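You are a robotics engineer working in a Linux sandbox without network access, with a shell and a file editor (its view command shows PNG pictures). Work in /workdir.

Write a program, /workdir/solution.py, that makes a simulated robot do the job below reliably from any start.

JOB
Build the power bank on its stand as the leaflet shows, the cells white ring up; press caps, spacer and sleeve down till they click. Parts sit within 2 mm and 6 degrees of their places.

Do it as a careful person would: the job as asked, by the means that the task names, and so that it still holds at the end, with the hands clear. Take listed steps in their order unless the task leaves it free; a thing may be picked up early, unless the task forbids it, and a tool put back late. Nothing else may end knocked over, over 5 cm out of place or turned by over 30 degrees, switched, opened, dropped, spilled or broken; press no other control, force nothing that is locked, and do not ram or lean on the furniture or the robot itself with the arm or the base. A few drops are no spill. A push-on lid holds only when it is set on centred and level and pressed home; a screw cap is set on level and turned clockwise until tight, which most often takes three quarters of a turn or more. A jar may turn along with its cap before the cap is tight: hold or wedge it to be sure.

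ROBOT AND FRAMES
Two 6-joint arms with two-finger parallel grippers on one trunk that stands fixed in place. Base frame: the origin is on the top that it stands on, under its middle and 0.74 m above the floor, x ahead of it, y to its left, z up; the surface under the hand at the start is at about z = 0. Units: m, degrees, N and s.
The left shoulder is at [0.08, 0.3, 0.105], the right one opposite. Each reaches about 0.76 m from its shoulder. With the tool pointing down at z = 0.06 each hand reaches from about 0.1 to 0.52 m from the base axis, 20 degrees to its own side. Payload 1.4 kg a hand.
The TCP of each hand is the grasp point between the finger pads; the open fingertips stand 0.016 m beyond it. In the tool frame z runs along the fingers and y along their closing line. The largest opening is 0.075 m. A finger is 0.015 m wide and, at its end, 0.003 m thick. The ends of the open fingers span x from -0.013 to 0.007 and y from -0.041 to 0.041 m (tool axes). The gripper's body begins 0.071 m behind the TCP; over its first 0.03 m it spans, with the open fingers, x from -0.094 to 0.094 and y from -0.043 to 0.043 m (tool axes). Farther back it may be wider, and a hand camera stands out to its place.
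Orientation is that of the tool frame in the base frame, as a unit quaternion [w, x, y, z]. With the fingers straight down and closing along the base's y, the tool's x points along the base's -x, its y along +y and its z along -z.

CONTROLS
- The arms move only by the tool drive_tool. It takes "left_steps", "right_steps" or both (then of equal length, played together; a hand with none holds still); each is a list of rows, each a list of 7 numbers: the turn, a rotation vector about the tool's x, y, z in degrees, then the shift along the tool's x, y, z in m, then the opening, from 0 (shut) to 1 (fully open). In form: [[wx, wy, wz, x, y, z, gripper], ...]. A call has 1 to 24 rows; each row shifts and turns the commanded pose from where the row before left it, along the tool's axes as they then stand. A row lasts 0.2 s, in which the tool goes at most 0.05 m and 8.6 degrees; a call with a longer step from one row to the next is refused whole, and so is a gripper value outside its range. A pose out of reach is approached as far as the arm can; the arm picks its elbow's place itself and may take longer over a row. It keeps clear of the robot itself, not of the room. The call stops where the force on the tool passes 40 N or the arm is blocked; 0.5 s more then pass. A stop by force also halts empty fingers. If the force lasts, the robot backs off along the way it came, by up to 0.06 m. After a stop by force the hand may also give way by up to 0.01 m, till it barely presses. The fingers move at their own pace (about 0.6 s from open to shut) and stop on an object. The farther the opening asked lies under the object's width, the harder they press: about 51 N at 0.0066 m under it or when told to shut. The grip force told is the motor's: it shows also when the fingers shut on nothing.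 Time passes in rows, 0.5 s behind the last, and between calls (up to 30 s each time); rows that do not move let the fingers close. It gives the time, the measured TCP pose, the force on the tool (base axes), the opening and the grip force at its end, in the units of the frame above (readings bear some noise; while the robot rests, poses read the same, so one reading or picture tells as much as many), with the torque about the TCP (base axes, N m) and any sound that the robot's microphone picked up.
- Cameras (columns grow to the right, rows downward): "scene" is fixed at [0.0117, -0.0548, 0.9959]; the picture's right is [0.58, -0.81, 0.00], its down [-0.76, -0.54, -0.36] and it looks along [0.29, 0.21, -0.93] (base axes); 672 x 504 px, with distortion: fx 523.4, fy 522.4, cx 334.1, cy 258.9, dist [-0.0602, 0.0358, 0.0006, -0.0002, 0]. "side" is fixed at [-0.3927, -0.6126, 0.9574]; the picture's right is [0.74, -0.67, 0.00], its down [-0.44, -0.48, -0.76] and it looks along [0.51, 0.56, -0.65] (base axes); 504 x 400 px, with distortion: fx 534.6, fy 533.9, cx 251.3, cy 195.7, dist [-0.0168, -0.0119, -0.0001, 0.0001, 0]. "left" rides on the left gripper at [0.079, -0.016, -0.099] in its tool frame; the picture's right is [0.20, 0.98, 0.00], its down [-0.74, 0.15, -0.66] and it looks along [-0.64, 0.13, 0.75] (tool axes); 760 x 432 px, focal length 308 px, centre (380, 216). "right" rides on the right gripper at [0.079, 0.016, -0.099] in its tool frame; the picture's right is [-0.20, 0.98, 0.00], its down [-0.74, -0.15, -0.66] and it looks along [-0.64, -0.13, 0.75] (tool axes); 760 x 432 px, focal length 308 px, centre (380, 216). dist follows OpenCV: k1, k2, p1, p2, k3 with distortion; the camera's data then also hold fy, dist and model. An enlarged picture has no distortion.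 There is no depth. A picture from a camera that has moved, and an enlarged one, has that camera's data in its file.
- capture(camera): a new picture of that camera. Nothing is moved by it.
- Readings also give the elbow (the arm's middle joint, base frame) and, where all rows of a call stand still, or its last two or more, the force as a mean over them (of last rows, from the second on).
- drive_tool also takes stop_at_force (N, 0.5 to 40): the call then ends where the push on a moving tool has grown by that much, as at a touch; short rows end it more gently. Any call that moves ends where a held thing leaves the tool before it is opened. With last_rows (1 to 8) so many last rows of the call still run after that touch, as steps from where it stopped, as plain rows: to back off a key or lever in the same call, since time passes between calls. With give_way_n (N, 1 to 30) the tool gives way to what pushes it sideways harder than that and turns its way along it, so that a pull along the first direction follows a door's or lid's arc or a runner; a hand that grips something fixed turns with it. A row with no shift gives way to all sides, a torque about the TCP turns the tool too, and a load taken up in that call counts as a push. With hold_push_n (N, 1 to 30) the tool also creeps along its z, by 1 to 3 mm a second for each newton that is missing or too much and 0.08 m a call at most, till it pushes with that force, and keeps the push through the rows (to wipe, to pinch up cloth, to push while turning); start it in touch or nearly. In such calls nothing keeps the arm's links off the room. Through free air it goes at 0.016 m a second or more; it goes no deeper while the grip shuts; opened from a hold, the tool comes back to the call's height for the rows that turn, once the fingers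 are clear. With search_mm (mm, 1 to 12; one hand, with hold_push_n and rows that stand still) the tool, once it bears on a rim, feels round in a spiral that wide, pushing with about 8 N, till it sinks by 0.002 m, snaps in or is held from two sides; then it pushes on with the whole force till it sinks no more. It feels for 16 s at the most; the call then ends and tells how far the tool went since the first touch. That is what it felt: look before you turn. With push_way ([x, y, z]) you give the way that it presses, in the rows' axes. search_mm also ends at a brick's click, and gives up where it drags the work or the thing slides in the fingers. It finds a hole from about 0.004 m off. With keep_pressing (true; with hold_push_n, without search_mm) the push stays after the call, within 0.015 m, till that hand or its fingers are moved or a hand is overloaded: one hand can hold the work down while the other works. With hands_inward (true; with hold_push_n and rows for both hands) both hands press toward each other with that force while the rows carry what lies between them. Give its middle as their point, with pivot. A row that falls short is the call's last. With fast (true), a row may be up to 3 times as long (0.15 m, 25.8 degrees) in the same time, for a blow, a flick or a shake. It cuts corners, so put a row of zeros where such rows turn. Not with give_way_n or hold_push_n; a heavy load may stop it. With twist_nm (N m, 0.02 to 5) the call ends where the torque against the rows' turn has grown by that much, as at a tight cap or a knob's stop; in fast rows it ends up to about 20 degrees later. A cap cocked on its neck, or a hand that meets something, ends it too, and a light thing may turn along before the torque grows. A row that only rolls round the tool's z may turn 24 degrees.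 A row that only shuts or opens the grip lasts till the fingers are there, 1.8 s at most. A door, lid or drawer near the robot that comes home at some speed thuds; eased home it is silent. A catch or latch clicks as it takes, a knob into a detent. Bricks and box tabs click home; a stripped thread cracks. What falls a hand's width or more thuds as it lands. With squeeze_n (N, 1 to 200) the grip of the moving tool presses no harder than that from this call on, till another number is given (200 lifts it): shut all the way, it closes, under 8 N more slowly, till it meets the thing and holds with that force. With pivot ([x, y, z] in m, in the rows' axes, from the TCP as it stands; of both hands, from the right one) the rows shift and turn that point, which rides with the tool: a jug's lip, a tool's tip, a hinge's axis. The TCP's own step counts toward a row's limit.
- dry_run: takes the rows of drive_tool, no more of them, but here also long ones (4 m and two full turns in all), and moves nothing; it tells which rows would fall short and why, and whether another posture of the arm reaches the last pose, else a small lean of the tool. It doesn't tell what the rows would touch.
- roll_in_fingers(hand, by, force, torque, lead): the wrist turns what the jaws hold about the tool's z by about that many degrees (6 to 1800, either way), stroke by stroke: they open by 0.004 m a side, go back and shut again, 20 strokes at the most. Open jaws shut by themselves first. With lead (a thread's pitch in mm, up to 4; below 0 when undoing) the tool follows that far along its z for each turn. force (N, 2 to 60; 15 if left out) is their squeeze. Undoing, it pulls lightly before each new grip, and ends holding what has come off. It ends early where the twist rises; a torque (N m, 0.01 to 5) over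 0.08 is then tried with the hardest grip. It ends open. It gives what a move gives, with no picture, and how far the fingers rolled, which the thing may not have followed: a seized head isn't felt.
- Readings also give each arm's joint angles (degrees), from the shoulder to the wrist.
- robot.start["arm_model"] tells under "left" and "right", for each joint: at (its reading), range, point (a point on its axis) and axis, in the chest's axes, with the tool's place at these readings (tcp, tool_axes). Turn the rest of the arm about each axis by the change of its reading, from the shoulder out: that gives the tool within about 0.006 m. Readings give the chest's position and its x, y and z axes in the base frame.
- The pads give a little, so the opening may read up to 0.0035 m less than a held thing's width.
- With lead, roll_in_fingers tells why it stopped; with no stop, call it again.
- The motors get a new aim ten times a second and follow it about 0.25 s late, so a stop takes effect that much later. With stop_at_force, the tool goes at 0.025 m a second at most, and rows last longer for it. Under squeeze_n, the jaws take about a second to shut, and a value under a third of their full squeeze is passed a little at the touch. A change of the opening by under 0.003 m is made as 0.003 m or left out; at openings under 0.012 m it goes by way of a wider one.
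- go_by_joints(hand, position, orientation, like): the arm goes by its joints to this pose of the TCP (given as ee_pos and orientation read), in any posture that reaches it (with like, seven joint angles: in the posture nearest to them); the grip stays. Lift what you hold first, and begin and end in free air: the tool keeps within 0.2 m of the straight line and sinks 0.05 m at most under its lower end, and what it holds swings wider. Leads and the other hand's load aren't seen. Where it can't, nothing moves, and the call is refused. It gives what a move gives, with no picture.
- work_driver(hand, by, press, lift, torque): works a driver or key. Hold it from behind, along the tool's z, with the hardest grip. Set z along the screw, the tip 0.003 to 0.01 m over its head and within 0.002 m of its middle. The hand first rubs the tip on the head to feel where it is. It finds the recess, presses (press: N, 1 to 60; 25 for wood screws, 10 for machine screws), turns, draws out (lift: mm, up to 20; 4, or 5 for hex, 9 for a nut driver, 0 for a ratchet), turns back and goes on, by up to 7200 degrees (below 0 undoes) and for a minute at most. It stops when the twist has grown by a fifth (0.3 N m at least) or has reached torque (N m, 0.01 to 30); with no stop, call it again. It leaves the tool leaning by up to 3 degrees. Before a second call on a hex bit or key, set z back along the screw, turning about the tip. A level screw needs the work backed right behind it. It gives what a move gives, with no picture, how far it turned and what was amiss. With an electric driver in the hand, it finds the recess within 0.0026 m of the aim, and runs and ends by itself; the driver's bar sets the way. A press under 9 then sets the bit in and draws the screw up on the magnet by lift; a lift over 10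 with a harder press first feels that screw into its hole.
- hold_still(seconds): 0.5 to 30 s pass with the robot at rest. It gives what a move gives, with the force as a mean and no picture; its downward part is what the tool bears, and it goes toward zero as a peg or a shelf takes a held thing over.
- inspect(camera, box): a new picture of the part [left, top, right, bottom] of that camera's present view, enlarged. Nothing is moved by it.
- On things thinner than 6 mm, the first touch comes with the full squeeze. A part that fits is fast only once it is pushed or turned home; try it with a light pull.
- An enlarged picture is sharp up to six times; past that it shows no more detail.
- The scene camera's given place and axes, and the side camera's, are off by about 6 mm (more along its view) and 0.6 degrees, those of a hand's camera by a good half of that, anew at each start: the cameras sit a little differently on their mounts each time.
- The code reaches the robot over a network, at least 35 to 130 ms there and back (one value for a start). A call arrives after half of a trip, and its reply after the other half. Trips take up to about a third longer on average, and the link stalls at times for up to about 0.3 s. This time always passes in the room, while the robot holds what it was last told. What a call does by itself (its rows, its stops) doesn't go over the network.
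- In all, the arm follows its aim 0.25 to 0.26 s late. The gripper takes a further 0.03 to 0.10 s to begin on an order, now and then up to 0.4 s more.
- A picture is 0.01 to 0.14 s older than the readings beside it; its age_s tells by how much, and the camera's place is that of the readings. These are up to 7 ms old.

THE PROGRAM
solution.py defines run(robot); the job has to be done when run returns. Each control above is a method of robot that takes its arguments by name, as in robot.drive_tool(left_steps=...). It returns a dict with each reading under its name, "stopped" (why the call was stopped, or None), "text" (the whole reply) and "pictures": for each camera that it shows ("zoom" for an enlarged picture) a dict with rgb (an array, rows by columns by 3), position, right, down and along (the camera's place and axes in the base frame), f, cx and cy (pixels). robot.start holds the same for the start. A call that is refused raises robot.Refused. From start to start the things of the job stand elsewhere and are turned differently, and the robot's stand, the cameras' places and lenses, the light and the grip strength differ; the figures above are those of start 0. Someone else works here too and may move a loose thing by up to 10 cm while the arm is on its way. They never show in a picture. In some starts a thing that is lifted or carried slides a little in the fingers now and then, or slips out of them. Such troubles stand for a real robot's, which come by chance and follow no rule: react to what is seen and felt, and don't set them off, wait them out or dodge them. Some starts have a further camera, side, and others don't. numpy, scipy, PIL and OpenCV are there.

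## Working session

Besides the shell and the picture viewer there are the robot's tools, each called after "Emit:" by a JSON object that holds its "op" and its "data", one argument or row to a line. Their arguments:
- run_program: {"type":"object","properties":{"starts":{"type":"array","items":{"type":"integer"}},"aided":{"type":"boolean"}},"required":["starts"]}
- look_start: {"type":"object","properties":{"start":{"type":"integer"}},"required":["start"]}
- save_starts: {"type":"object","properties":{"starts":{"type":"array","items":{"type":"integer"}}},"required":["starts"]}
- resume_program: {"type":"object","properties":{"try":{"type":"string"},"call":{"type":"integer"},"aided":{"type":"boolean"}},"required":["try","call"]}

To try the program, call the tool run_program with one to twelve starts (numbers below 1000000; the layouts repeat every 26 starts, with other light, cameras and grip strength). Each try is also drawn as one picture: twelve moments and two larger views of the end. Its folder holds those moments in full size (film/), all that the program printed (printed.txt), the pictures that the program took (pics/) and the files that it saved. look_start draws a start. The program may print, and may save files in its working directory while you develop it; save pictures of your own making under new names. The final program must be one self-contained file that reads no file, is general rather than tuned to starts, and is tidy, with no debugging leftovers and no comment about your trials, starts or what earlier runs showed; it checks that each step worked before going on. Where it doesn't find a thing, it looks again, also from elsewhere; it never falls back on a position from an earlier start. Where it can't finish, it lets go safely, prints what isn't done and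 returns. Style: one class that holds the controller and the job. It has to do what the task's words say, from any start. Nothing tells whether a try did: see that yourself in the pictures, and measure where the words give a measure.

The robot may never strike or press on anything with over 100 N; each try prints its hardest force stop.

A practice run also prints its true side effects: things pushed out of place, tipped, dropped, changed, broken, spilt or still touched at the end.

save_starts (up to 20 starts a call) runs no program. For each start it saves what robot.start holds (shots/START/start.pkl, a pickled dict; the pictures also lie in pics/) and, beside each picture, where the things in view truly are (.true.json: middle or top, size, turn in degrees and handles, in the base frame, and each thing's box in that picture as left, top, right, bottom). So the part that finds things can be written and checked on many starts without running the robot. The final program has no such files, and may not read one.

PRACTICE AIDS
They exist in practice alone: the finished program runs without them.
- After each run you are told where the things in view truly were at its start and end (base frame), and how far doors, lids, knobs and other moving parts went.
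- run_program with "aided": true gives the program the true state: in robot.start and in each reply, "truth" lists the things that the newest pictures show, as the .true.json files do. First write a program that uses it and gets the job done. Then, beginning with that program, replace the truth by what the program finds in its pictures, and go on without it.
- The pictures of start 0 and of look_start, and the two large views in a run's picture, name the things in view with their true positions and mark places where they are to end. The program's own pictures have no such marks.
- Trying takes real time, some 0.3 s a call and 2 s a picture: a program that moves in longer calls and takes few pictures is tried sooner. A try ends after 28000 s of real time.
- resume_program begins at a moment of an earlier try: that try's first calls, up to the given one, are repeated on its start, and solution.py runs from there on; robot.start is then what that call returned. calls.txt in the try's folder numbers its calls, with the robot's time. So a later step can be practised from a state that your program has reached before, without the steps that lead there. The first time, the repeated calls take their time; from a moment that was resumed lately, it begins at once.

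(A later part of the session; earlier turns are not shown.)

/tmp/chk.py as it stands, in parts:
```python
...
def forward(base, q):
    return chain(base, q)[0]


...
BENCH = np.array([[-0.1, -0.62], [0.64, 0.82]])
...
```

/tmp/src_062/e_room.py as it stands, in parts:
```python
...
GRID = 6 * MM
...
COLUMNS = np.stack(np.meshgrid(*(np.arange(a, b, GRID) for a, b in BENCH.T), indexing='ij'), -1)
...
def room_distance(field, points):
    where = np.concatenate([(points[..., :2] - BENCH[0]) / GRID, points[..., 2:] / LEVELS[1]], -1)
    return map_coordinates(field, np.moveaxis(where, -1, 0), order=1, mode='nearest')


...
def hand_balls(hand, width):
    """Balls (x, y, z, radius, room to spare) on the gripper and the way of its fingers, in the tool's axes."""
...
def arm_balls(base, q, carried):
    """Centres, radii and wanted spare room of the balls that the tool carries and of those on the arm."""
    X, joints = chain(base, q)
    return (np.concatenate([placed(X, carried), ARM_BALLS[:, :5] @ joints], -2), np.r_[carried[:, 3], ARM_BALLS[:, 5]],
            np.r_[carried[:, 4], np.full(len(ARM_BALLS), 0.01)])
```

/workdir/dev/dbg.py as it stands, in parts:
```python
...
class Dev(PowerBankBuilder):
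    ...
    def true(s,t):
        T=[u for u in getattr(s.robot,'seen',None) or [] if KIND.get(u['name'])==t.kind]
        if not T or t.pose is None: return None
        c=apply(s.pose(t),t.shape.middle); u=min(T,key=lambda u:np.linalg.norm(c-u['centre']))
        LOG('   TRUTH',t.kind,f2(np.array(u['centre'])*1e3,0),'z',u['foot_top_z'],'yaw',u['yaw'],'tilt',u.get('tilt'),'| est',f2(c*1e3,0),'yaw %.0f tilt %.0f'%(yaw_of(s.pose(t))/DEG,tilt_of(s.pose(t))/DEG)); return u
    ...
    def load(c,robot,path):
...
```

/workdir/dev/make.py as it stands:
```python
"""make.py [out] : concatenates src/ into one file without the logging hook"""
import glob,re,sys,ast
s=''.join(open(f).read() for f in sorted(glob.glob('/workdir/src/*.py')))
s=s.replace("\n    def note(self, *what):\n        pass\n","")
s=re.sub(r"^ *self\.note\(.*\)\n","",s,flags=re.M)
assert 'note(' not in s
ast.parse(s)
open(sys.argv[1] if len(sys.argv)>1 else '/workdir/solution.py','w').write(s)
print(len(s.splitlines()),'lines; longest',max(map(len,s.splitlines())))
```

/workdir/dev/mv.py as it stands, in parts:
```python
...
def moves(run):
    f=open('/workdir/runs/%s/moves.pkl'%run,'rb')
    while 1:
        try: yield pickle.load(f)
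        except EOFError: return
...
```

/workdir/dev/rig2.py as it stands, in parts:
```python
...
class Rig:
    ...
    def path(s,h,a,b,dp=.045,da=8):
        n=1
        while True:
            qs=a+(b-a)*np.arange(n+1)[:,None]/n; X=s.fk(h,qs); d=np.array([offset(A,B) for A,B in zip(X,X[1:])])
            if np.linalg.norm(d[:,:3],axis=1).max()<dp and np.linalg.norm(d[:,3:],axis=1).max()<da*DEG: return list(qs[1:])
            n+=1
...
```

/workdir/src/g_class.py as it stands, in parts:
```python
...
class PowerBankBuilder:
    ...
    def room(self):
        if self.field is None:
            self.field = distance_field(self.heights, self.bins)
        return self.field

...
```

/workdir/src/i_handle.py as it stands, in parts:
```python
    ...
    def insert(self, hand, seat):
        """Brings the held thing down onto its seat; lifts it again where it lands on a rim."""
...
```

Emit:
{"op": "run_program", "data": {
  "starts": [201,71,207,208,200,120,123,124,127,128,134,156],
  "aided": true
}}

```text
start 201: the program ran to its end; ended at 728 s after 524 calls; force stops 0; side effects: none; picture: runs/065_start201/film.png
truly, at the start (base frame, m): steel assembly stand middle [0.241, 0.49, 0.009], turned -103.0 degrees; copper contact plate middle [0.158, 0.699, 0.015], turned -82.0 degrees; purple round cell middle [0.359, 0.514, 0.033], turned 162.0 degrees; purple round cell middle [0.156, 0.17, 0.033], turned -12.0 degrees; purple round cell middle [0.356, 0.43, 0.033], turned 30.0 degrees; purple round cell middle [0.187, 0.32, 0.033], turned 79.0 degrees; purple round cell middle [0.32, 0.15, 0.033], turned 166.0 degrees; red cell bridge middle [0.097, 0.426, 0.008], turned 1.0 degrees; green charger board middle [0.269, 0.714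, 0.018], turned -82.0 degrees; black foot cap middle [0.103, 0.691, 0.018], turned -82.0 degrees; white cell spacer middle [0.402, 0.453, 0.011], turned -91.0 degrees; blue metal sleeve middle [0.378, 0.251, 0.043], turned -94.0 degrees; grey top cap middle [0.11, 0.548, 0.004], turned -31.0 degrees; orange dust cap middle [0.423, 0.192, 0.005], turned -90.0 degrees; orange dust cap middle [0.196, 0.263, 0.005], turned -126.0 degrees; long parts board middle [0.186, 0.702, 0.007], turned -82.0 degrees
truly, at the end (base frame, m): steel assembly stand middle [0.241, 0.49, 0.009], turned -103.0 degrees; copper contact plate middle [0.241, 0.49, 0.021], turned -103.0 degrees; purple round cell middle [0.236, 0.47, 0.055], turned 155.0 degrees; purple round cell middle [0.241, 0.491, 0.055], turned -138.0 degrees; purple round cell middle [0.25, 0.531, 0.055], turned 45.0 degrees; purple round cell middle [0.232, 0.449, 0.055], turned 88.0 degrees; purple round cell middle [0.246, 0.511, 0.055], turned -9.0 degrees; red cell bridge middle [0.241, 0.49, 0.087], turned 77.0 degrees; green charger board middle [0.241, 0.491, 0.095], turned -103.0 degrees; black foot cap middle [0.241, 0.49, 0.019], turned -103.0 degrees; white cell spacer middle [0.241, 0.49, 0.032], turned -103.0 degrees; blue metal sleeve middle [0.241, 0.49, 0.062], turned -103.0 degrees; grey top cap middle [0.241, 0.49, 0.105], turned -103.0 degrees; orange dust cap middle [0.235, 0.465, 0.108], turned -103.0 degrees; orange dust cap middle [0.247, 0.516, 0.108], turned -103.0 degrees; new socket board middle [0.239, 0.095, 0.015], turned -90.0 degrees
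The power bank is built.

start 71: the program ran to its end; ended at 769 s after 571 calls; force stops 0; side effects: none; picture: runs/065_start71/film.png
truly, at the start (base frame, m): steel assembly stand middle [0.241, 0.49, 0.009], turned -103.0 degrees; copper contact plate middle [0.158, 0.699, 0.015], turned -82.0 degrees; purple round cell middle [0.359, 0.514, 0.033], turned 162.0 degrees; purple round cell middle [0.156, 0.17, 0.033], turned -12.0 degrees; purple round cell middle [0.356, 0.43, 0.033], turned 30.0 degrees; purple round cell middle [0.187, 0.32, 0.033], turned 79.0 degrees; purple round cell middle [0.32, 0.15, 0.033], turned 166.0 degrees; red cell bridge middle [0.097, 0.426, 0.008], turned 1.0 degrees; green charger board middle [0.269, 0.714, 0.018], turned -82.0 degrees; black foot cap middle [0.103, 0.691, 0.018], turned -82.0 degrees; white cell spacer middle [0.402, 0.453, 0.011], turned -91.0 degrees; blue metal sleeve middle [0.378, 0.251, 0.043], turned -94.0 degrees; grey top cap middle [0.11, 0.548, 0.004], turned -31.0 degrees; orange dust cap middle [0.423, 0.192, 0.005], turned -90.0 degrees; orange dust cap middle [0.196, 0.263, 0.005], turned -126.0 degrees; long parts board middle [0.186, 0.702, 0.007], turned -82.0 degrees
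truly, at the end (base frame, m): steel assembly stand middle [0.241, 0.49, 0.009], turned -103.0 degrees; copper contact plate middle [0.241, 0.491, 0.021], turned -103.0 degrees; purple round cell middle [0.236, 0.47, 0.055], turned 170.0 degrees; purple round cell middle [0.241, 0.491, 0.055], turned 106.0 degrees; purple round cell middle [0.25, 0.531, 0.055], turned 63.0 degrees; purple round cell middle [0.232, 0.449, 0.055], turned 123.0 degrees; purple round cell middle [0.246, 0.511, 0.055], turned -47.0 degrees; red cell bridge middle [0.241, 0.49, 0.087], turned 77.0 degrees; green charger board middle [0.241, 0.491, 0.095], turned -103.0 degrees; black foot cap middle [0.241, 0.49, 0.019], turned -103.0 degrees; white cell spacer middle [0.241, 0.49, 0.032], turned -103.0 degrees; blue metal sleeve middle [0.241, 0.49, 0.062], turned -103.0 degrees; grey top cap middle [0.241, 0.49, 0.105], turned -103.0 degrees; orange dust cap middle [0.235, 0.465, 0.108], turned -101.0 degrees; orange dust cap middle [0.247, 0.516, 0.108], turned -103.0 degrees; new socket board middle [0.239, 0.095, 0.015], turned -90.0 degrees
bridge: the left arm would meet the robot
board: the board sits badly in the fingers
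The power bank is built.

start 207: the program ran to its end; ended at 870 s after 535 calls; force stops 0; side effects: none; picture: runs/065_start207/film.png
truly, at the start (base frame, m): steel assembly stand middle [0.264, 0.1, 0.009], turned -90.0 degrees; copper contact plate middle [0.259, 0.317, 0.015], turned -96.0 degrees; purple round cell middle [0.393, 0.065, 0.033], turned 36.0 degrees; purple round cell middle [0.185, -0.212, 0.033], turned 161.0 degrees; purple round cell middle [0.331, 0.035, 0.033], turned 92.0 degrees; purple round cell middle [0.377, -0.138, 0.033], turned -107.0 degrees; purple round cell middle [0.14, 0.103, 0.033], turned 151.0 degrees; red cell bridge middle [0.386, 0.164, 0.008], turned -126.0 degrees; green charger board middle [0.37, 0.304, 0.018], turned -96.0 degrees; black foot cap middle [0.203, 0.323, 0.018], turned -96.0 degrees; white cell spacer middle [0.06, -0.145, 0.011], turned -60.0 degrees; blue metal sleeve middle [0.186, -0.119, 0.015], turned 176.0 degrees; grey top cap middle [0.058, 0.141, 0.004], turned -67.0 degrees; orange dust cap middle [0.266, -0.211, 0.005], turned 62.0 degrees; orange dust cap middle [0.21, -0.011, 0.005], turned -109.0 degrees; red parts bin middle [0.544, 0.397, 0.063], turned -94.0 degrees
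truly, at the end (base frame, m): steel assembly stand middle [0.264, 0.1, 0.009], turned -90.0 degrees; copper contact plate middle [0.264, 0.1, 0.021], turned 89.0 degrees; purple round cell middle [0.264, 0.1, 0.055], turned 87.0 degrees; purple round cell middle [0.264, 0.079, 0.055], turned 32.0 degrees; purple round cell middle [0.264, 0.058, 0.055], turned -169.0 degrees; red cell bridge middle [0.264, 0.1, 0.087], turned -90.0 degrees; green charger board middle [0.264, 0.1, 0.095], turned -90.0 degrees; black foot cap middle [0.264, 0.1, 0.019], turned 90.0 degrees; white cell spacer middle [0.264, 0.1, 0.032], turned -90.0 degrees; blue metal sleeve middle [0.264, 0.1, 0.062], turned 90.0 degrees; grey top cap middle [0.264, 0.1, 0.105], turned -90.0 degrees; orange dust cap middle [0.264, 0.074, 0.108], turned 89.0 degrees; orange dust cap middle [0.264, 0.126, 0.108], turned -90.0 degrees; long parts board middle [0.286, 0.314, 0.007], turned -96.0 degrees; teal phone back middle [0.274, -0.44, 0.031], turned -90.0 degrees; new socket board middle [0.239, -0.305, 0.015], turned -90.0 degrees
board: the left arm is blocked
The power bank is built.

start 208: the program ran to its end; ended at 874 s after 550 calls; force stops 0; side effects: none; picture: runs/065_start208/film.png
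truly, at the start (base frame, m): steel assembly stand middle [0.276, 0.114, 0.009], turned -171.0 degrees; copper contact plate middle [0.26, 0.334, 0.015], turned -116.0 degrees; purple round cell middle [0.047, 0.105, 0.033], turned 92.0 degrees; purple round cell middle [0.416, -0.122, 0.033], turned -12.0 degrees; purple round cell middle [0.447, 0.064, 0.033], turned 91.0 degrees; purple round cell middle [0.386, 0.137, 0.033], turned 151.0 degrees; purple round cell middle [0.454, 0.113, 0.033], turned 128.0 degrees; red cell bridge middle [0.466, 0.3, 0.008], turned -89.0 degrees; green charger board middle [0.361, 0.285, 0.018], turned -116.0 degrees; black foot cap middle [0.21, 0.358, 0.018], turned -116.0 degrees; white cell spacer middle [0.112, -0.001, 0.011], turned -58.0 degrees; blue metal sleeve middle [0.455, -0.024, 0.043], turned -94.0 degrees; grey top cap middle [0.205, -0.016, 0.004], turned -119.0 degrees; orange dust cap middle [0.258, -0.11, 0.005], turned 24.0 degrees; orange dust cap middle [0.125, 0.169, 0.005], turned -95.0 degrees; teal phone back middle [0.324, -0.39, 0.031], turned -90.0 degrees
truly, at the end (base frame, m): steel assembly stand middle [0.276, 0.114, 0.009], turned -171.0 degrees; copper contact plate middle [0.277, 0.114, 0.021], turned -171.0 degrees; purple round cell middle [0.235, 0.107, 0.055], turned -53.0 degrees; purple round cell middle [0.255, 0.111, 0.055], turned 163.0 degrees; purple round cell middle [0.297, 0.117, 0.055], turned -125.0 degrees; purple round cell middle [0.276, 0.114, 0.055], turned 55.0 degrees; red cell bridge middle [0.276, 0.114, 0.087], turned 9.0 degrees; green charger board middle [0.276, 0.114, 0.095], turned 9.0 degrees; black foot cap middle [0.276, 0.114, 0.019], turned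 -171.0 degrees; white cell spacer middle [0.276, 0.114, 0.032], turned 9.0 degrees; blue metal sleeve middle [0.276, 0.114, 0.062], turned -170.0 degrees; grey top cap middle [0.276, 0.114, 0.105], turned 10.0 degrees; orange dust cap middle [0.251, 0.11, 0.108], turned 10.0 degrees; orange dust cap middle [0.302, 0.118, 0.108], turned 9.0 degrees; long parts board middle [0.285, 0.321, 0.007], turned -116.0 degrees; teal phone back middle [0.324, -0.39, 0.031], turned -90.0 degrees
bridge: the left fingers have landed on something
dust cap: the dust cap is not where it was
dust cap: the stand is not in sight
dust cap: the stand is not in sight
The power bank is built.

start 200: the program ran to its end; ended at 1077 s after 600 calls; force stops 0; side effects: none; picture: runs/065_start200/film.png
truly, at the start (base frame, m): steel assembly stand middle [0.363, 0.243, 0.009], turned -59.0 degrees; copper contact plate middle [0.194, 0.476, 0.015], turned -103.0 degrees; purple round cell middle [0.433, 0.385, 0.033], turned -172.0 degrees; purple round cell middle [0.213, -0.026, 0.033], turned 63.0 degrees; purple round cell middle [0.228, 0.132, 0.033], turned 165.0 degrees; purple round cell middle [0.464, 0.233, 0.033], turned 106.0 degrees; purple round cell middle [0.22, 0.09, 0.033], turned 99.0 degrees; red cell bridge middle [0.28, 0.554, 0.011], turned -103.0 degrees; green charger board middle [0.303, 0.451, 0.018], turned -103.0 degrees; black foot cap middle [0.139, 0.488, 0.018], turned -103.0 degrees; white cell spacer middle [0.175, 0.208, 0.011], turned 127.0 degrees; blue metal sleeve middle [0.443, 0.024, 0.015], turned 87.0 degrees; grey top cap middle [0.278, 0.019, 0.004], turned 79.0 degrees; orange dust cap middle [0.199, 0.014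, 0.005], turned -64.0 degrees; orange dust cap middle [0.387, -0.1, 0.005], turned -19.0 degrees; teal phone back middle [0.324, -0.29, 0.031], turned -90.0 degrees
truly, at the end (base frame, m): steel assembly stand middle [0.363, 0.243, 0.009], turned -59.0 degrees; purple round cell middle [0.352, 0.261, 0.055], turned 89.0 degrees; purple round cell middle [0.363, 0.243, 0.055], turned 31.0 degrees; purple round cell middle [0.385, 0.207, 0.055], turned 114.0 degrees; purple round cell middle [0.341, 0.279, 0.055], turned -23.0 degrees; purple round cell middle [0.374, 0.225, 0.055], turned 50.0 degrees; green charger board middle [0.363, 0.243, 0.095], turned 121.0 degrees; black foot cap middle [0.363, 0.243, 0.019], turned 121.0 degrees; white cell spacer middle [0.363, 0.243, 0.032], turned 122.0 degrees; blue metal sleeve middle [0.363, 0.243, 0.062], turned 121.0 degrees; grey top cap middle [0.363, 0.243, 0.105], turned 121.0 degrees; orange dust cap middle [0.349, 0.265, 0.108], turned -59.0 degrees; orange dust cap middle [0.377, 0.221, 0.108], turned -59.0 degrees; long parts board middle [0.221, 0.47, 0.007], turned -103.0 degrees; teal phone back middle [0.324, -0.29, 0.031], turned -90.0 degrees; new socket board middle [0.289, -0.155, 0.015], turned -90.0 degrees
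spacer: the left arm was stopped: stopped in row 6 (left hand): the held thing left the tool; the commanded pose is now the measured one
spacer: the spacer is not where it was
The power bank is built.

start 120: the program ran to its end; ended at 1227 s after 733 calls; force stops 0; side effects: none; picture: runs/065_start120/film.png
truly, at the start (base frame, m): steel assembly stand middle [0.304, 0.161, 0.009], turned 86.0 degrees; copper contact plate middle [0.255, 0.384, 0.015], turned -103.0 degrees; purple round cell middle [0.381, 0.106, 0.033], turned -54.0 degrees; purple round cell middle [0.182, -0.1, 0.033], turned 134.0 degrees; purple round cell middle [0.392, 0.027, 0.033], turned -114.0 degrees; purple round cell middle [0.225, 0.063, 0.033], turned -160.0 degrees; purple round cell middle [0.152, 0.043, 0.033], turned 115.0 degrees; red cell bridge middle [0.436, 0.208, 0.008], turned 132.0 degrees; green charger board middle [0.364, 0.359, 0.018], turned -103.0 degrees; black foot cap middle [0.2, 0.396, 0.018], turned -103.0 degrees; white cell spacer middle [0.184, 0.127, 0.011], turned 1.0 degrees; blue metal sleeve middle [0.466, -0.094, 0.015], turned -67.0 degrees; grey top cap middle [0.248, -0.074, 0.004], turned -81.0 degrees; orange dust cap middle [0.175, 0.172, 0.005], turned -11.0 degrees; orange dust cap middle [0.273, 0.012, 0.005], turned 151.0 degrees; teal phone back middle [0.324, -0.39, 0.031], turned -90.0 degrees
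truly, at the end (base frame, m): steel assembly stand middle [0.304, 0.162, 0.009], turned 86.0 degrees; copper contact plate middle [0.303, 0.161, 0.021], turned 86.0 degrees; purple round cell middle [0.301, 0.119, 0.055], turned 165.0 degrees; purple round cell middle [0.304, 0.161, 0.055], turned -175.0 degrees; purple round cell middle [0.302, 0.14, 0.055], turned 131.0 degrees; purple round cell middle [0.305, 0.182, 0.055], turned -51.0 degrees; purple round cell middle [0.306, 0.203, 0.055], turned -104.0 degrees; red cell bridge middle [0.304, 0.161, 0.087], turned -94.0 degrees; green charger board middle [0.304, 0.161, 0.095], turned 86.0 degrees; black foot cap middle [0.304, 0.162, 0.019], turned 86.0 degrees; white cell spacer middle [0.304, 0.162, 0.032], turned -94.0 degrees; blue metal sleeve middle [0.304, 0.162, 0.062], turned 86.0 degrees; grey top cap middle [0.304, 0.162, 0.105], turned -94.0 degrees; orange dust cap middle [0.305, 0.187, 0.108], turned -94.0 degrees; orange dust cap middle [0.302, 0.136, 0.108], turned 87.0 degrees; long parts board middle [0.282, 0.378, 0.007], turned -103.0 degrees
spacer: the left arm was stopped: stopped in row 17 (left hand): the held thing left the tool; the commanded pose is now the measured one
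cell: the left arm was stopped: stopped in row 10 (left hand): the held thing left the tool; the commanded pose is now the measured one
bridge: the left arm was stopped: stopped in row 6 (left hand): the held thing left the tool; the commanded pose is now the measured one
bridge: the bridge does not go in
dust cap: the dust cap is not where it was
The power bank is built.

start 123: the program ran to its end; ended at 826 s after 558 calls; force stops 0; side effects: none; picture: runs/065_start123/film.png
truly, at the start (base frame, m): steel assembly stand middle [0.241, 0.49, 0.009], turned -103.0 degrees; copper contact plate middle [0.158, 0.699, 0.015], turned -82.0 degrees; purple round cell middle [0.359, 0.514, 0.033], turned 162.0 degrees; purple round cell middle [0.156, 0.17, 0.033], turned -12.0 degrees; purple round cell middle [0.356, 0.43, 0.033], turned 30.0 degrees; purple round cell middle [0.187, 0.32, 0.033], turned 79.0 degrees; purple round cell middle [0.32, 0.15, 0.033], turned 166.0 degrees; red cell bridge middle [0.097, 0.426, 0.008], turned 1.0 degrees; green charger board middle [0.269, 0.714, 0.018], turned -82.0 degrees; black foot cap middle [0.103, 0.691, 0.018], turned -82.0 degrees; white cell spacer middle [0.402, 0.453, 0.011], turned -91.0 degrees; blue metal sleeve middle [0.378, 0.251, 0.043], turned -94.0 degrees; grey top cap middle [0.11, 0.548, 0.004], turned -31.0 degrees; orange dust cap middle [0.423, 0.192, 0.005], turned -90.0 degrees; orange dust cap middle [0.196, 0.263, 0.005], turned -126.0 degrees; long parts board middle [0.186, 0.702, 0.007], turned -82.0 degrees
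truly, at the end (base frame, m): steel assembly stand middle [0.241, 0.49, 0.009], turned -103.0 degrees; copper contact plate middle [0.241, 0.49, 0.021], turned -104.0 degrees; purple round cell middle [0.236, 0.47, 0.055], turned 171.0 degrees; purple round cell middle [0.241, 0.49, 0.055], turned 158.0 degrees; purple round cell middle [0.25, 0.531, 0.055], turned -19.0 degrees; purple round cell middle [0.231, 0.45, 0.055], turned 118.0 degrees; purple round cell middle [0.246, 0.511, 0.055], turned -35.0 degrees; red cell bridge middle [0.241, 0.49, 0.087], turned 77.0 degrees; green charger board middle [0.241, 0.491, 0.095], turned -103.0 degrees; black foot cap middle [0.241, 0.49, 0.019], turned -103.0 degrees; white cell spacer middle [0.241, 0.49, 0.032], turned -103.0 degrees; blue metal sleeve middle [0.241, 0.49, 0.062], turned -103.0 degrees; grey top cap middle [0.241, 0.49, 0.105], turned -103.0 degrees; orange dust cap middle [0.235, 0.465, 0.108], turned -104.0 degrees; orange dust cap middle [0.247, 0.516, 0.108], turned -104.0 degrees; new socket board middle [0.239, 0.095, 0.015], turned -90.0 degrees
The power bank is built.

start 124: the program ran to its end; ended at 812 s after 492 calls; force stops 0; side effects: none; picture: runs/065_start124/film.png
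truly, at the start (base frame, m): steel assembly stand middle [0.294, 0.167, 0.009], turned -86.0 degrees; copper contact plate middle [0.311, 0.379, 0.015], turned -88.0 degrees; purple round cell middle [0.452, 0.174, 0.033], turned 5.0 degrees; purple round cell middle [0.42, 0.131, 0.033], turned 148.0 degrees; purple round cell middle [0.272, -0.022, 0.033], turned -119.0 degrees; purple round cell middle [0.303, -0.144, 0.033], turned 120.0 degrees; purple round cell middle [0.441, -0.053, 0.033], turned -107.0 degrees; red cell bridge middle [0.367, 0.381, 0.013], turned -88.0 degrees; green charger board middle [0.423, 0.382, 0.018], turned -88.0 degrees; black foot cap middle [0.255, 0.378, 0.018], turned -88.0 degrees; white cell spacer middle [0.155, 0.262, 0.011], turned -68.0 degrees; blue metal sleeve middle [0.142, 0.038, 0.015], turned 151.0 degrees; grey top cap middle [0.136, -0.114, 0.004], turned -14.0 degrees; orange dust cap middle [0.475, -0.127, 0.005], turned 81.0 degrees; orange dust cap middle [0.255, -0.084, 0.005], turned -149.0 degrees; teal phone back middle [0.324, -0.39, 0.031], turned -90.0 degrees
truly, at the end (base frame, m): steel assembly stand middle [0.294, 0.167, 0.009], turned -86.0 degrees; copper contact plate middle [0.294, 0.167, 0.021], turned 95.0 degrees; purple round cell middle [0.294, 0.167, 0.055], turned 48.0 degrees; purple round cell middle [0.296, 0.146, 0.055], turned -20.0 degrees; purple round cell middle [0.297, 0.125, 0.055], turned -43.0 degrees; purple round cell middle [0.293, 0.188, 0.055], turned 90.0 degrees; red cell bridge middle [0.294, 0.167, 0.087], turned 94.0 degrees; green charger board middle [0.294, 0.167, 0.095], turned 94.0 degrees; black foot cap middle [0.294, 0.167, 0.019], turned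 94.0 degrees; white cell spacer middle [0.294, 0.167, 0.032], turned -86.0 degrees; blue metal sleeve middle [0.294, 0.167, 0.062], turned 94.0 degrees; grey top cap middle [0.294, 0.167, 0.105], turned -85.0 degrees; orange dust cap middle [0.292, 0.193, 0.108], turned 94.0 degrees; orange dust cap middle [0.296, 0.141, 0.108], turned -86.0 degrees; long parts board middle [0.339, 0.38, 0.007], turned -88.0 degrees; teal phone back middle [0.324, -0.39, 0.031], turned -90.0 degrees
The power bank is built.

start 127: the program ran to its end; ended at 827 s after 491 calls; force stops 0; side effects: none; picture: runs/065_start127/film.png
truly, at the start (base frame, m): steel assembly stand middle [0.315, 0.148, 0.009], turned 98.0 degrees; copper contact plate middle [0.259, 0.344, 0.015], turned -85.0 degrees; purple round cell middle [0.235, -0.059, 0.033], turned -90.0 degrees; purple round cell middle [0.138, -0.085, 0.033], turned 78.0 degrees; purple round cell middle [0.141, -0.131, 0.033], turned -151.0 degrees; purple round cell middle [0.464, -0.19, 0.033], turned 124.0 degrees; purple round cell middle [0.474, -0.108, 0.033], turned -23.0 degrees; red cell bridge middle [0.111, 0.169, 0.008], turned -175.0 degrees; green charger board middle [0.371, 0.354, 0.018], turned -85.0 degrees; black foot cap middle [0.203, 0.339, 0.018], turned -85.0 degrees; white cell spacer middle [0.472, 0.197, 0.011], turned 93.0 degrees; blue metal sleeve middle [0.42, -0.038, 0.043], turned -90.0 degrees; grey top cap middle [0.098, 0.089, 0.004], turned 10.0 degrees; orange dust cap middle [0.423, 0.18, 0.005], turned -18.0 degrees; orange dust cap middle [0.429, 0.091, 0.005], turned -43.0 degrees; teal phone back middle [0.324, -0.39, 0.031], turned -90.0 degrees
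truly, at the end (base frame, m): steel assembly stand middle [0.315, 0.148, 0.009], turned 98.0 degrees; copper contact plate middle [0.315, 0.148, 0.021], turned 97.0 degrees; purple round cell middle [0.318, 0.127, 0.055], turned -14.0 degrees; purple round cell middle [0.321, 0.106, 0.055], turned 6.0 degrees; purple round cell middle [0.315, 0.148, 0.055], turned 105.0 degrees; purple round cell middle [0.312, 0.169, 0.055], turned -177.0 degrees; purple round cell middle [0.309, 0.19, 0.055], turned 88.0 degrees; red cell bridge middle [0.315, 0.148, 0.087], turned 98.0 degrees; green charger board middle [0.315, 0.148, 0.095], turned 98.0 degrees; black foot cap middle [0.315, 0.148, 0.019], turned 98.0 degrees; white cell spacer middle [0.315, 0.148, 0.032], turned 98.0 degrees; blue metal sleeve middle [0.315, 0.148, 0.062], turned -82.0 degrees; grey top cap middle [0.315, 0.148, 0.105], turned 98.0 degrees; orange dust cap middle [0.318, 0.122, 0.108], turned -85.0 degrees; orange dust cap middle [0.311, 0.174, 0.108], turned -83.0 degrees; long parts board middle [0.287, 0.346, 0.007], turned -85.0 degrees
The power bank is built.

start 128: the program ran to its end; ended at 1305 s after 791 calls; force stops 0; side effects: none; picture: runs/065_start128/film.png
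truly, at the start (base frame, m): steel assembly stand middle [0.404, 0.04, 0.009], turned 24.0 degrees; copper contact plate middle [0.295, 0.282, 0.015], turned -90.0 degrees; purple round cell middle [0.411, -0.31, 0.033], turned -80.0 degrees; purple round cell middle [0.262, 0.126, 0.033], turned -52.0 degrees; purple round cell middle [0.484, -0.252, 0.033], turned -3.0 degrees; purple round cell middle [0.286, -0.207, 0.033], turned -118.0 degrees; purple round cell middle [0.212, -0.057, 0.033], turned 90.0 degrees; red cell bridge middle [0.157, 0.112, 0.008], turned -149.0 degrees; green charger board middle [0.407, 0.283, 0.018], turned -90.0 degrees; black foot cap middle [0.239, 0.282, 0.018], turned -90.0 degrees; white cell spacer middle [0.179, -0.246, 0.011], turned 169.0 degrees; blue metal sleeve middle [0.441, -0.136, 0.043], turned -93.0 degrees; grey top cap middle [0.226, -0.005, 0.004], turned 171.0 degrees; orange dust cap middle [0.189, -0.316, 0.005], turned -86.0 degrees; orange dust cap middle [0.274, -0.067, 0.005], turned 21.0 degrees; long parts board middle [0.323, 0.283, 0.007], turned -90.0 degrees
truly, at the end (base frame, m): steel assembly stand middle [0.404, 0.04, 0.009], turned 24.0 degrees; copper contact plate middle [0.403, 0.039, 0.021], turned -157.0 degrees; purple round cell middle [0.442, 0.057, 0.055], turned -43.0 degrees; purple round cell middle [0.423, 0.048, 0.055], turned 47.0 degrees; purple round cell middle [0.404, 0.04, 0.055], turned 56.0 degrees; purple round cell middle [0.365, 0.023, 0.055], turned 123.0 degrees; red cell bridge middle [0.404, 0.04, 0.087], turned -156.0 degrees; green charger board middle [0.404, 0.04, 0.095], turned 24.0 degrees; black foot cap middle [0.404, 0.04, 0.019], turned -156.0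 degrees; white cell spacer middle [0.404, 0.04, 0.032], turned 24.0 degrees; blue metal sleeve middle [0.404, 0.04, 0.062], turned -156.0 degrees; grey top cap middle [0.404, 0.04, 0.105], turned -156.0 degrees; orange dust cap middle [0.428, 0.05, 0.108], turned -156.0 degrees; orange dust cap middle [0.38, 0.029, 0.108], turned 24.0 degrees; long parts board middle [0.323, 0.283, 0.007], turned -90.0 degrees; teal phone back middle [0.324, -0.49, 0.031], turned -90.0 degrees
cell: the left arm was stopped: stopped in row 6 (left hand): the held thing left the tool; the commanded pose is now the measured one
cell: the right arm was stopped: stopped in row 6 (right hand): the held thing left the tool; the commanded pose is now the measured one
cell: the left arm was stopped: stopped in row 24 (left hand): the held thing left the tool; the commanded pose is now the measured one
board: the left arm was stopped: stopped in row 2 (left hand): the held thing left the tool; the commanded pose is now the measured one
top cap: the top cap sits badly in the fingers
dust cap: the right arm was stopped: stopped in row 22 (right hand): the held thing left the tool; the commanded pose is now the measured one
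The power bank is built.

start 134: the program ran to its end; ended at 752 s after 450 calls; force stops 0; side effects: none; picture: runs/065_start134/film.png
truly, at the start (base frame, m): steel assembly stand middle [0.28, 0.231, 0.009], turned -18.0 degrees; copper contact plate middle [0.242, 0.439, 0.015], turned -113.0 degrees; purple round cell middle [0.317, -0.061, 0.033], turned 24.0 degrees; purple round cell middle [0.257, 0.129, 0.033], turned -9.0 degrees; purple round cell middle [0.16, 0.179, 0.033], turned -43.0 degrees; purple round cell middle [0.447, -0.128, 0.033], turned 123.0 degrees; purple round cell middle [0.083, 0.127, 0.033], turned 55.0 degrees; red cell bridge middle [0.294, 0.418, 0.013], turned -113.0 degrees; green charger board middle [0.345, 0.396, 0.018], turned -113.0 degrees; black foot cap middle [0.19, 0.461, 0.018], turned -113.0 degrees; white cell spacer middle [0.438, 0.386, 0.011], turned 79.0 degrees; blue metal sleeve middle [0.439, 0.014, 0.015], turned -88.0 degrees; grey top cap middle [0.165, 0.04, 0.004], turned -46.0 degrees; orange dust cap middle [0.183, 0.124, 0.005], turned 48.0 degrees; orange dust cap middle [0.469, 0.245, 0.005], turned 119.0 degrees; teal phone back middle [0.324, -0.29, 0.031], turned -90.0 degrees
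truly, at the end (base frame, m): steel assembly stand middle [0.28, 0.231, 0.009], turned -18.0 degrees; copper contact plate middle [0.279, 0.231, 0.021], turned 162.0 degrees; purple round cell middle [0.26, 0.238, 0.055], turned 69.0 degrees; purple round cell middle [0.3, 0.225, 0.055], turned 37.0 degrees; purple round cell middle [0.28, 0.232, 0.055], turned 24.0 degrees; purple round cell middle [0.24, 0.245, 0.055], turned -98.0 degrees; purple round cell middle [0.32, 0.219, 0.055], turned 98.0 degrees; red cell bridge middle [0.28, 0.232, 0.087], turned 162.0 degrees; green charger board middle [0.28, 0.232, 0.095], turned 162.0 degrees; white cell spacer middle [0.28, 0.231, 0.032], turned -18.0 degrees; blue metal sleeve middle [0.28, 0.231, 0.062], turned -18.0 degrees; grey top cap middle [0.28, 0.231, 0.105], turned -18.0 degrees; orange dust cap middle [0.255, 0.239, 0.108], turned -18.0 degrees; orange dust cap middle [0.305, 0.224, 0.108], turned 162.0 degrees; long parts board middle [0.268, 0.428, 0.007], turned -113.0 degrees; teal phone back middle [0.324, -0.29, 0.031], turned -90.0 degrees
The power bank is built.

start 156: the program ran to its end; ended at 811 s after 501 calls; force stops 0; side effects: none; picture: runs/065_start156/film.png
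truly, at the start (base frame, m): steel assembly stand middle [0.276, 0.114, 0.009], turned -171.0 degrees; copper contact plate middle [0.26, 0.334, 0.015], turned -116.0 degrees; purple round cell middle [0.047, 0.105, 0.033], turned 92.0 degrees; purple round cell middle [0.416, -0.122, 0.033], turned -12.0 degrees; purple round cell middle [0.447, 0.064, 0.033], turned 91.0 degrees; purple round cell middle [0.386, 0.137, 0.033], turned 151.0 degrees; purple round cell middle [0.454, 0.113, 0.033], turned 128.0 degrees; red cell bridge middle [0.466, 0.3, 0.008], turned -89.0 degrees; green charger board middle [0.361, 0.285, 0.018], turned -116.0 degrees; black foot cap middle [0.21, 0.358, 0.018], turned -116.0 degrees; white cell spacer middle [0.112, -0.001, 0.011], turned -58.0 degrees; blue metal sleeve middle [0.455, -0.024, 0.043], turned -94.0 degrees; grey top cap middle [0.205, -0.016, 0.004], turned -119.0 degrees; orange dust cap middle [0.258, -0.11, 0.005], turned 24.0 degrees; orange dust cap middle [0.125, 0.169, 0.005], turned -95.0 degrees; teal phone back middle [0.324, -0.39, 0.031], turned -90.0 degrees
truly, at the end (base frame, m): steel assembly stand middle [0.276, 0.114, 0.009], turned -171.0 degrees; copper contact plate middle [0.276, 0.114, 0.021], turned -171.0 degrees; purple round cell middle [0.318, 0.121, 0.055], turned 117.0 degrees; purple round cell middle [0.255, 0.11, 0.055], turned 168.0 degrees; purple round cell middle [0.297, 0.117, 0.055], turned 174.0 degrees; purple round cell middle [0.276, 0.114, 0.055], turned 56.0 degrees; red cell bridge middle [0.276, 0.114, 0.087], turned 9.0 degrees; green charger board middle [0.276, 0.114, 0.095], turned -171.0 degrees; black foot cap middle [0.276, 0.114, 0.019], turned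 -171.0 degrees; white cell spacer middle [0.276, 0.114, 0.032], turned 9.0 degrees; blue metal sleeve middle [0.276, 0.114, 0.062], turned 9.0 degrees; grey top cap middle [0.276, 0.114, 0.105], turned 9.0 degrees; orange dust cap middle [0.251, 0.11, 0.108], turned 9.0 degrees; orange dust cap middle [0.302, 0.118, 0.108], turned -170.0 degrees; long parts board middle [0.285, 0.321, 0.007], turned -116.0 degrees; teal phone back middle [0.324, -0.39, 0.031], turned -90.0 degrees
dust cap: the dust cap is not where it was
dust cap: the stand is not in sight
The power bank is built.
```

```bash
cd /workdir; python3 dev/make.py; cp solution.py dev/fallback_065.py; show(){ n=$(grep -n "$2" runs/065_start$1/log.txt | head -1 | cut -d: -f1); sed -n "$((n-$3)),$((n+1))p" runs/065_start$1/log.txt | cut -c1-170; echo; }; show 207 "TROUBLE" 14; show 208 "TROUBLE" 14; show 208 "TROUBLE the stand" 16; show 156 "TROUBLE the stand" 10
```

```text
2683 lines; longest 120
330 observe cell left f488 NO None
330 observe cell left f488 NO None
330 observe bridge left f488 OK m1.00 s1.00 [0.3 0.3 -0.4 -1.2 0.3 0.1]
330 misfit bridge [0.2 0.3 0.7 -1.1 0.3 0.1] F []
330 fitted bridge True 0
   TRUE bridge [0.0 0.0 87.0] [0.079, 0.094] yaw 0.0 tilt 0
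SNAP bridge1 330
330 PLAN board [365 294 13] tilt 0 left w18 skew [0 0] tip [0 0 -2] lean -0 roll 0 cost 0.0 seat 0/-1
330 route left 0.0 [-51 7 -8 9 10 15 9 10 15]
332    mv l 40 t550 d [59.2 0.1 11.9 -13.0 0.3 -114.2] miss [-0.53 -0.46 -0.96 -0.46 -1.65 0.98] F [-1.2 -2.9 8.4]
333 observe board left f307 OK m0.96 s1.00 [0.2 -0.0 -1.8 0.3 0.1 0.5]
334    mv l 5 t552 d [0.6 2.0 4.9 -4.7 1.6 -1.4] miss [-0.38 -3.00 -2.38 -0.27 -1.12 0.93] F [-3.6 -4.2 16.1]
335 observe board left f644 OK m0.96 s1.00 [0.1 0.8 -1.4 0.4 0.3 0.1]
337    mv l 13 t556 d [0.5 3.3 2.3 0.4 1.0 -0.9] miss [-0.71 -3.38 -2.14 -1.26 -1.10 0.29] F [-3.0 -4.5 15.6]
337 TROUBLE the left arm is blocked
338 route left 0.0 [8 8 17 15 -8 13 15 -8 13]

   TRUE cell [-21.2 0.3 55.0] [0.022, 0.087] yaw 46.0 tilt 0
   TRUE cell [0.0 0.0 55.0] [0.022, 0.087] yaw 46.0 tilt 0
SNAP cell5 233
233 PLAN bridge [469 294 -1] tilt 0 left w25 skew [0 0] tip [0 0 4] lean 10 roll -0 cost 8.7 seat 0/1
233 route right 0.0 [70 34 -31 -60 -8 13 -60 -8 13]
235    mv r 29 t384 d [-130.1 -41.8 43.5 9.7 18.7 -59.2] miss [0.20 -0.22 -0.14 -0.14 -0.30 0.40] F [1.6 -0.8 1.2]
235 route left 0.0 [30 -10 13 2 32 -13 2 32 -13]
236    mv l 13 t387 d [-28.2 41.5 -26.0 -10.5 8.9 -87.6] miss [0.02 0.11 -0.19 0.00 -0.00 0.40] F [-3.3 -0.1 -1.1]
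237 observe bridge left f307 OK m1.00 s1.00 [-0.7 1.0 0.5 0.0 -0.3 -0.1]
238    mv l 5 t390 d [-0.2 0.5 5.1 -5.5 0.2 -0.5] miss [-0.37 -1.46 -1.71 1.36 2.60 -0.77] F [-0.7 -1.9 10.5]
239 observe bridge left f565 OK m0.99 s1.00 [0.1 0.1 -0.6 0.2 0.1 0.2]
240    mv l 12 t393 d [0.4 2.6 4.5 -5.1 -2.7 0.6] miss [-0.33 -3.68 -2.01 0.89 3.39 -0.52] F [-2.3 -3.3 16.7]
240 lowered [-13.50 -11.23 -31.61 4.75 -3.35 -1.18]
242    mv l 5 t395 d [-0.0 -0.9 -3.2 4.1 0.0 -0.0] miss [0.00 0.22 0.17 0.31 0.10 0.00] F [0.2 -0.8 -0.5]
242 TROUBLE the left fingers have landed on something
242 route left 0.0 [1 29 -11 30 -8 13 30 -8 13]

452 observe dust cap left f307 OK m1.00 s1.00 [0.9 -0.7 -0.7 -0.2 0.1 -0.1]
   TEXT every row is in reach
454    mv l 4 t763 d [-0.7 1.3 4.1 -6.2 -0.4 -1.2] miss [-0.72 0.22 0.11 -0.25 -0.04 -0.80] F [1.4 0.4 0.0]
455 observe dust cap left f1230 OK m0.96 s1.00 [-0.5 -0.3 0.5 -0.1 -0.3 -0.2]
   TEXT every row is in reach
457    mv l 6 t765 d [1.1 0.8 3.1 -4.0 -0.2 1.3] miss [-0.15 0.15 -0.03 -0.16 -0.15 -0.27] F [-0.8 -0.1 1.0]
457 lowered [-0.96 -0.26 0.51 0.12 -0.15 -0.11]
   TEXT every row is in reach
459 width dust cap 10.70
   TEXT every row is in reach
461    mv l 6 t770 d [0.0 -1.9 -4.9 6.8 0.0 0.0] miss [-0.20 -0.43 0.10 -0.47 -0.00 0.10] F [0.9 -0.1 -1.5]
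461 route left 0.0 [-82 -28 52 -29 -6 -4 -29 -9 13]
463    mv l 43 t780 d [53.2 18.0 -38.9 17.4 30.0 -92.3] miss [0.26 0.16 0.13 0.21 -0.39 -0.08] F [0.7 -0.5 0.9]
464 observe dust cap left f1230 OK m0.94 s0.58 [0.6 0.1 -3.5 -0.6 0.6 -0.2]
465 observe top cap left f307 NO None
465 observe sleeve left f307 NO m0.49 s0.20 [-1.3 3.4 -1.5 0.4 0.2 -0.4]
465 TROUBLE the stand is not in sight
465 route left 0.0 [-29 -9 14 -43 -28 52 -43 -28 52]

427 lowered [-2.39 1.57 -0.18 -0.18 -0.26 0.14]
428    mv l 13 t709 d [0.0 0.3 0.0 0.0 0.0 0.0] miss [-0.20 0.02 0.00 -0.10 0.00 0.00] F [0.6 0.2 -0.6]
428 lowered [-2.43 0.98 0.89 0.00 -0.10 0.28]
429 width dust cap 10.90
430    mv l 6 t714 d [0.0 -2.2 -4.5 6.7 -0.0 0.0] miss [0.10 0.28 -0.20 -0.28 -0.10 0.20] F [0.5 0.0 -1.0]
430 route left 0.0 [-76 -17 46 -29 -18 6 -29 -9 13]
432    mv l 37 t723 d [47.4 7.7 -33.2 25.7 25.3 -72.6] miss [-0.17 -0.76 0.70 0.12 0.10 -0.31] F [0.7 0.2 0.7]
433 observe dust cap left f1230 OK m0.94 s0.53 [2.6 0.2 -0.6 -0.1 0.5 -0.5]
434 observe top cap left f307 NO None
434 observe sleeve left f307 NO m0.55 s0.17 [-0.5 3.7 -1.0 0.3 0.1 0.0]
434 TROUBLE the stand is not in sight
434 route left 0.0 [-29 -10 14 -37 -22 49 -37 -22 49]
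```

```bash
cd /workdir; export OMP_NUM_THREADS=1; sed -n 62,119p src/e_room.py; cat > /tmp/v2.py <<'E'
import sys; sys.path.insert(0,'/workdir/dev')
from dbg import *
ims=[]
for run,state,n in (('065_start207','bridge1',332),('065_start208','cell5',238)):
    s=Dev.load(None,f'runs/{run}/state_{state}.pkl')
    f=open(f'runs/{run}/moves.pkl','rb'); M=[]
    while True:
        try: M.append(pickle.load(f))
        except EOFError: break
    m=[m for m in M if m['n']==n][-1]; h=s.hands[0]
    c,r,sp=arm_balls(h.base,m['r1'][None]+h.error.sum(0),hand_balls(h,.05))
    c=c[0]; d=room_distance(s.room(),c)-r
    k=np.argsort(d)[:4]; print(run,'tcp',forward(h.base,m['r1']+h.error.sum(0))[:3].round(2).tolist()); print(np.c_[c[k],r[k],d[k]].round(3)); print('bins',s.bins.sum(),COLUMNS[s.bins].min(0) if s.bins.any() else 0,COLUMNS[s.bins].max(0) if s.bins.any() else 0)
    F=s.room(); H=(F<=0).sum(-1)*.01
    im=cv2.applyColorMap(np.clip(H/.2*255,0,255).astype(np.uint8),cv2.COLORMAP_VIRIDIS); im[s.bins]//=2
    Z=5; im=cv2.resize(im,None,fx=Z,fy=Z,interpolation=0)
    for p,q in zip(c,r):
        u=((p[:2]-BENCH[0])/GRID+.5)*Z
        if p[2]-q<.16: cv2.circle(im,(int(u[1]),int(u[0])),max(int(q/GRID*Z),1),(0,0,255) if p[2]-q<.13 else (255,255,255),1)
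    ims.append(im[::-1,::-1][:,:700])
cv2.imwrite('v/a.png',np.hstack(ims))
E
python3 /tmp/v2.py; grep -h "^BENCH" src/*.py; python3 - <<'E'
import json,glob
for s in range(26):
    for f in glob.glob(f'/workdir/shots/{s}/**/*.true.json',recursive=True):
        d=json.load(open(f)); d=d if isinstance(d,list) else d.get('things',d)
        b=[t for t in d if 'red parts bin' in str(t.get('name'))]
        if b: print(s,{k:v for k,v in b[0].items() if k not in('name','box')}); break
E
```

```text
def prism_distance(X, high, radius, points):
    """Signed distance of points from an upright prism with rounded corners that stands with its middle at pose X."""
    p = apply(inv(X), points)
    a, b = np.abs(p[..., 0]) - high[0] + radius, np.abs(p[..., 1]) - high[1] + radius
    side = np.hypot(np.maximum(a, 0), np.maximum(b, 0)) + np.minimum(np.maximum(a, b), 0) - radius
    up = np.abs(p[..., 2] - high[2] / 2) - high[2] / 2
    return np.hypot(np.maximum(side, 0), np.maximum(up, 0)) + np.minimum(np.maximum(side, up), 0)


def hand_balls(hand, width):
    """Balls (x, y, z, radius, room to spare) on the gripper and the way of its fingers, in the tool's axes."""
    rows = (((-3, 4), 1.4, 14.5, 1.5, 0), ((-11, -3, 5), 2, 6, 2, 0), ((-18, -7, 4), 3, -3, 3, 0),
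            ((-29, -14, 1), 6, -16, 6, 1), ((-45, -24, -3), 11, -32, 11, 3), ((-80, -45, -8), 14, -50, 14, 4))
    finger = np.array([(x, *rest) for xs, *rest in rows for x in xs]) * MM
    body = [(x, y, -64, 18, 5) for x in (-77, -44, -11) for y in (-27, 0, 27)]
    body += [(-29, 0, -16, 6, 1), (-45, 0, -32, 11, 3), (-80, 0, -50, 14, 4),
             (79, -16 * np.sign(hand.base[1]), -99, 20, 5), (50, 0, -90, 16, 5), (20, 0, -85, 16, 5),
             (-44, 0, -100, 30, 6), (-44, 0, -135, 30, 6), (-44, 0, -166, 36, 8), (-44, 0, -200, 36, 8)]
    finger[:, 1] += width / 2
    return np.vstack([finger, finger * [1, -1, 1, 1, 1], np.array(body) * MM])


def placed(X, balls):
    """The centres of the balls for arrays of tool poses."""
    return balls[:, :3] @ np.swapaxes(X[..., :3, :3], -1, -2) + X[..., None, :3, 3]


def mount_distance(points):
    """Signed distance of points from the zones round the bases and the pole that the robot keeps its hands out of."""
    over = np.array([np.abs(points - base) - BASE_BOX for base in BASES.values()])
    boxes = np.linalg.norm(np.maximum(over, 0), axis=-1) + np.minimum(over.max(-1), 0)
    cone = np.hypot(points[..., 0], points[..., 1]) - POLE_CONE[0] + POLE_CONE[1] * points[..., 2]
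    return np.minimum(boxes.min(0), cone)


def body_room(hand, q):
    """How far the commanded postures keep the open hand from where the robot stops it for its own body's sake."""
    balls = hand_balls(hand, OPEN)
    X, joints = chain(hand.base, q)
    p, shoulder, arm = placed(X, balls), joints[..., :1, :], joints[..., 1:2, :] - joints[..., :1, :]
    along = np.clip(np.sum((p - shoulder) * arm, -1, keepdims=True) / UPPER_ARM ** 2, 0, 1)
    gap = np.linalg.norm(p - shoulder - along * arm, axis=-1) - UPPER_ARM_RADIUS
    return (np.minimum(gap, mount_distance(p)) - balls[:, 3]).min(-1)


def load_balls(X, shape):
    """Balls on the surface of a held thing."""
    counts = np.ceil((shape.high - shape.low) / 0.028).astype(int) + 1
    r = 2 * MM
    points = list(itertools.product(*(np.linspace(a + r, b - r, n) for a, b, n in zip(shape.low, shape.high, counts))))
    return np.c_[apply(X, points), np.full(len(points), r), np.zeros(len(points))]


def arm_balls(base, q, carried):
    """Centres, radii and wanted spare room of the balls that the tool carries and of those on the arm."""
    X, joints = chain(base, q)
    return (np.concatenate([placed(X, carried), ARM_BALLS[:, :5] @ joints], -2), np.r_[carried[:, 3], ARM_BALLS[:, 5]],
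            np.r_[carried[:, 4], np.full(len(ARM_BALLS), 0.01)])
065_start207 tcp [[-0.18, -0.98, 0.03, 0.37], [-0.98, 0.18, -0.03, 0.29], [0.02, -0.04, -1.0, 0.08]]
[[0.423 0.36  0.131 0.014 0.028]
 [0.414 0.326 0.114 0.011 0.031]
 [0.417 0.326 0.132 0.014 0.034]
 [0.407 0.311 0.098 0.006 0.037]]
bins 844 [0.464 0.328] [0.62  0.532]
065_start208 tcp [[0.02, -1.0, 0.03, 0.47], [-0.98, -0.01, 0.22, 0.3], [-0.22, -0.03, -0.97, 0.06]]
[[ 0.509  0.363  0.124  0.014 -0.001]
 [ 0.507  0.333  0.098  0.011  0.003]
 [ 0.509  0.329  0.116  0.014  0.004]
 [ 0.496  0.357  0.136  0.018  0.005]]
bins 613 [0.518 0.388] [0.62  0.604]
BENCH = np.array([[-0.1, -0.62], [0.64, 0.82]])
25 {'centre': [0.545, 0.397, 0.063], 'size': [0.15, 0.235, 0.125], 'yaw': -94.0, 'tilt': 0, 'foot_top_z': [0.0, 0.125], 'handles': [[0.43, 0.405, 0.065]]}
```

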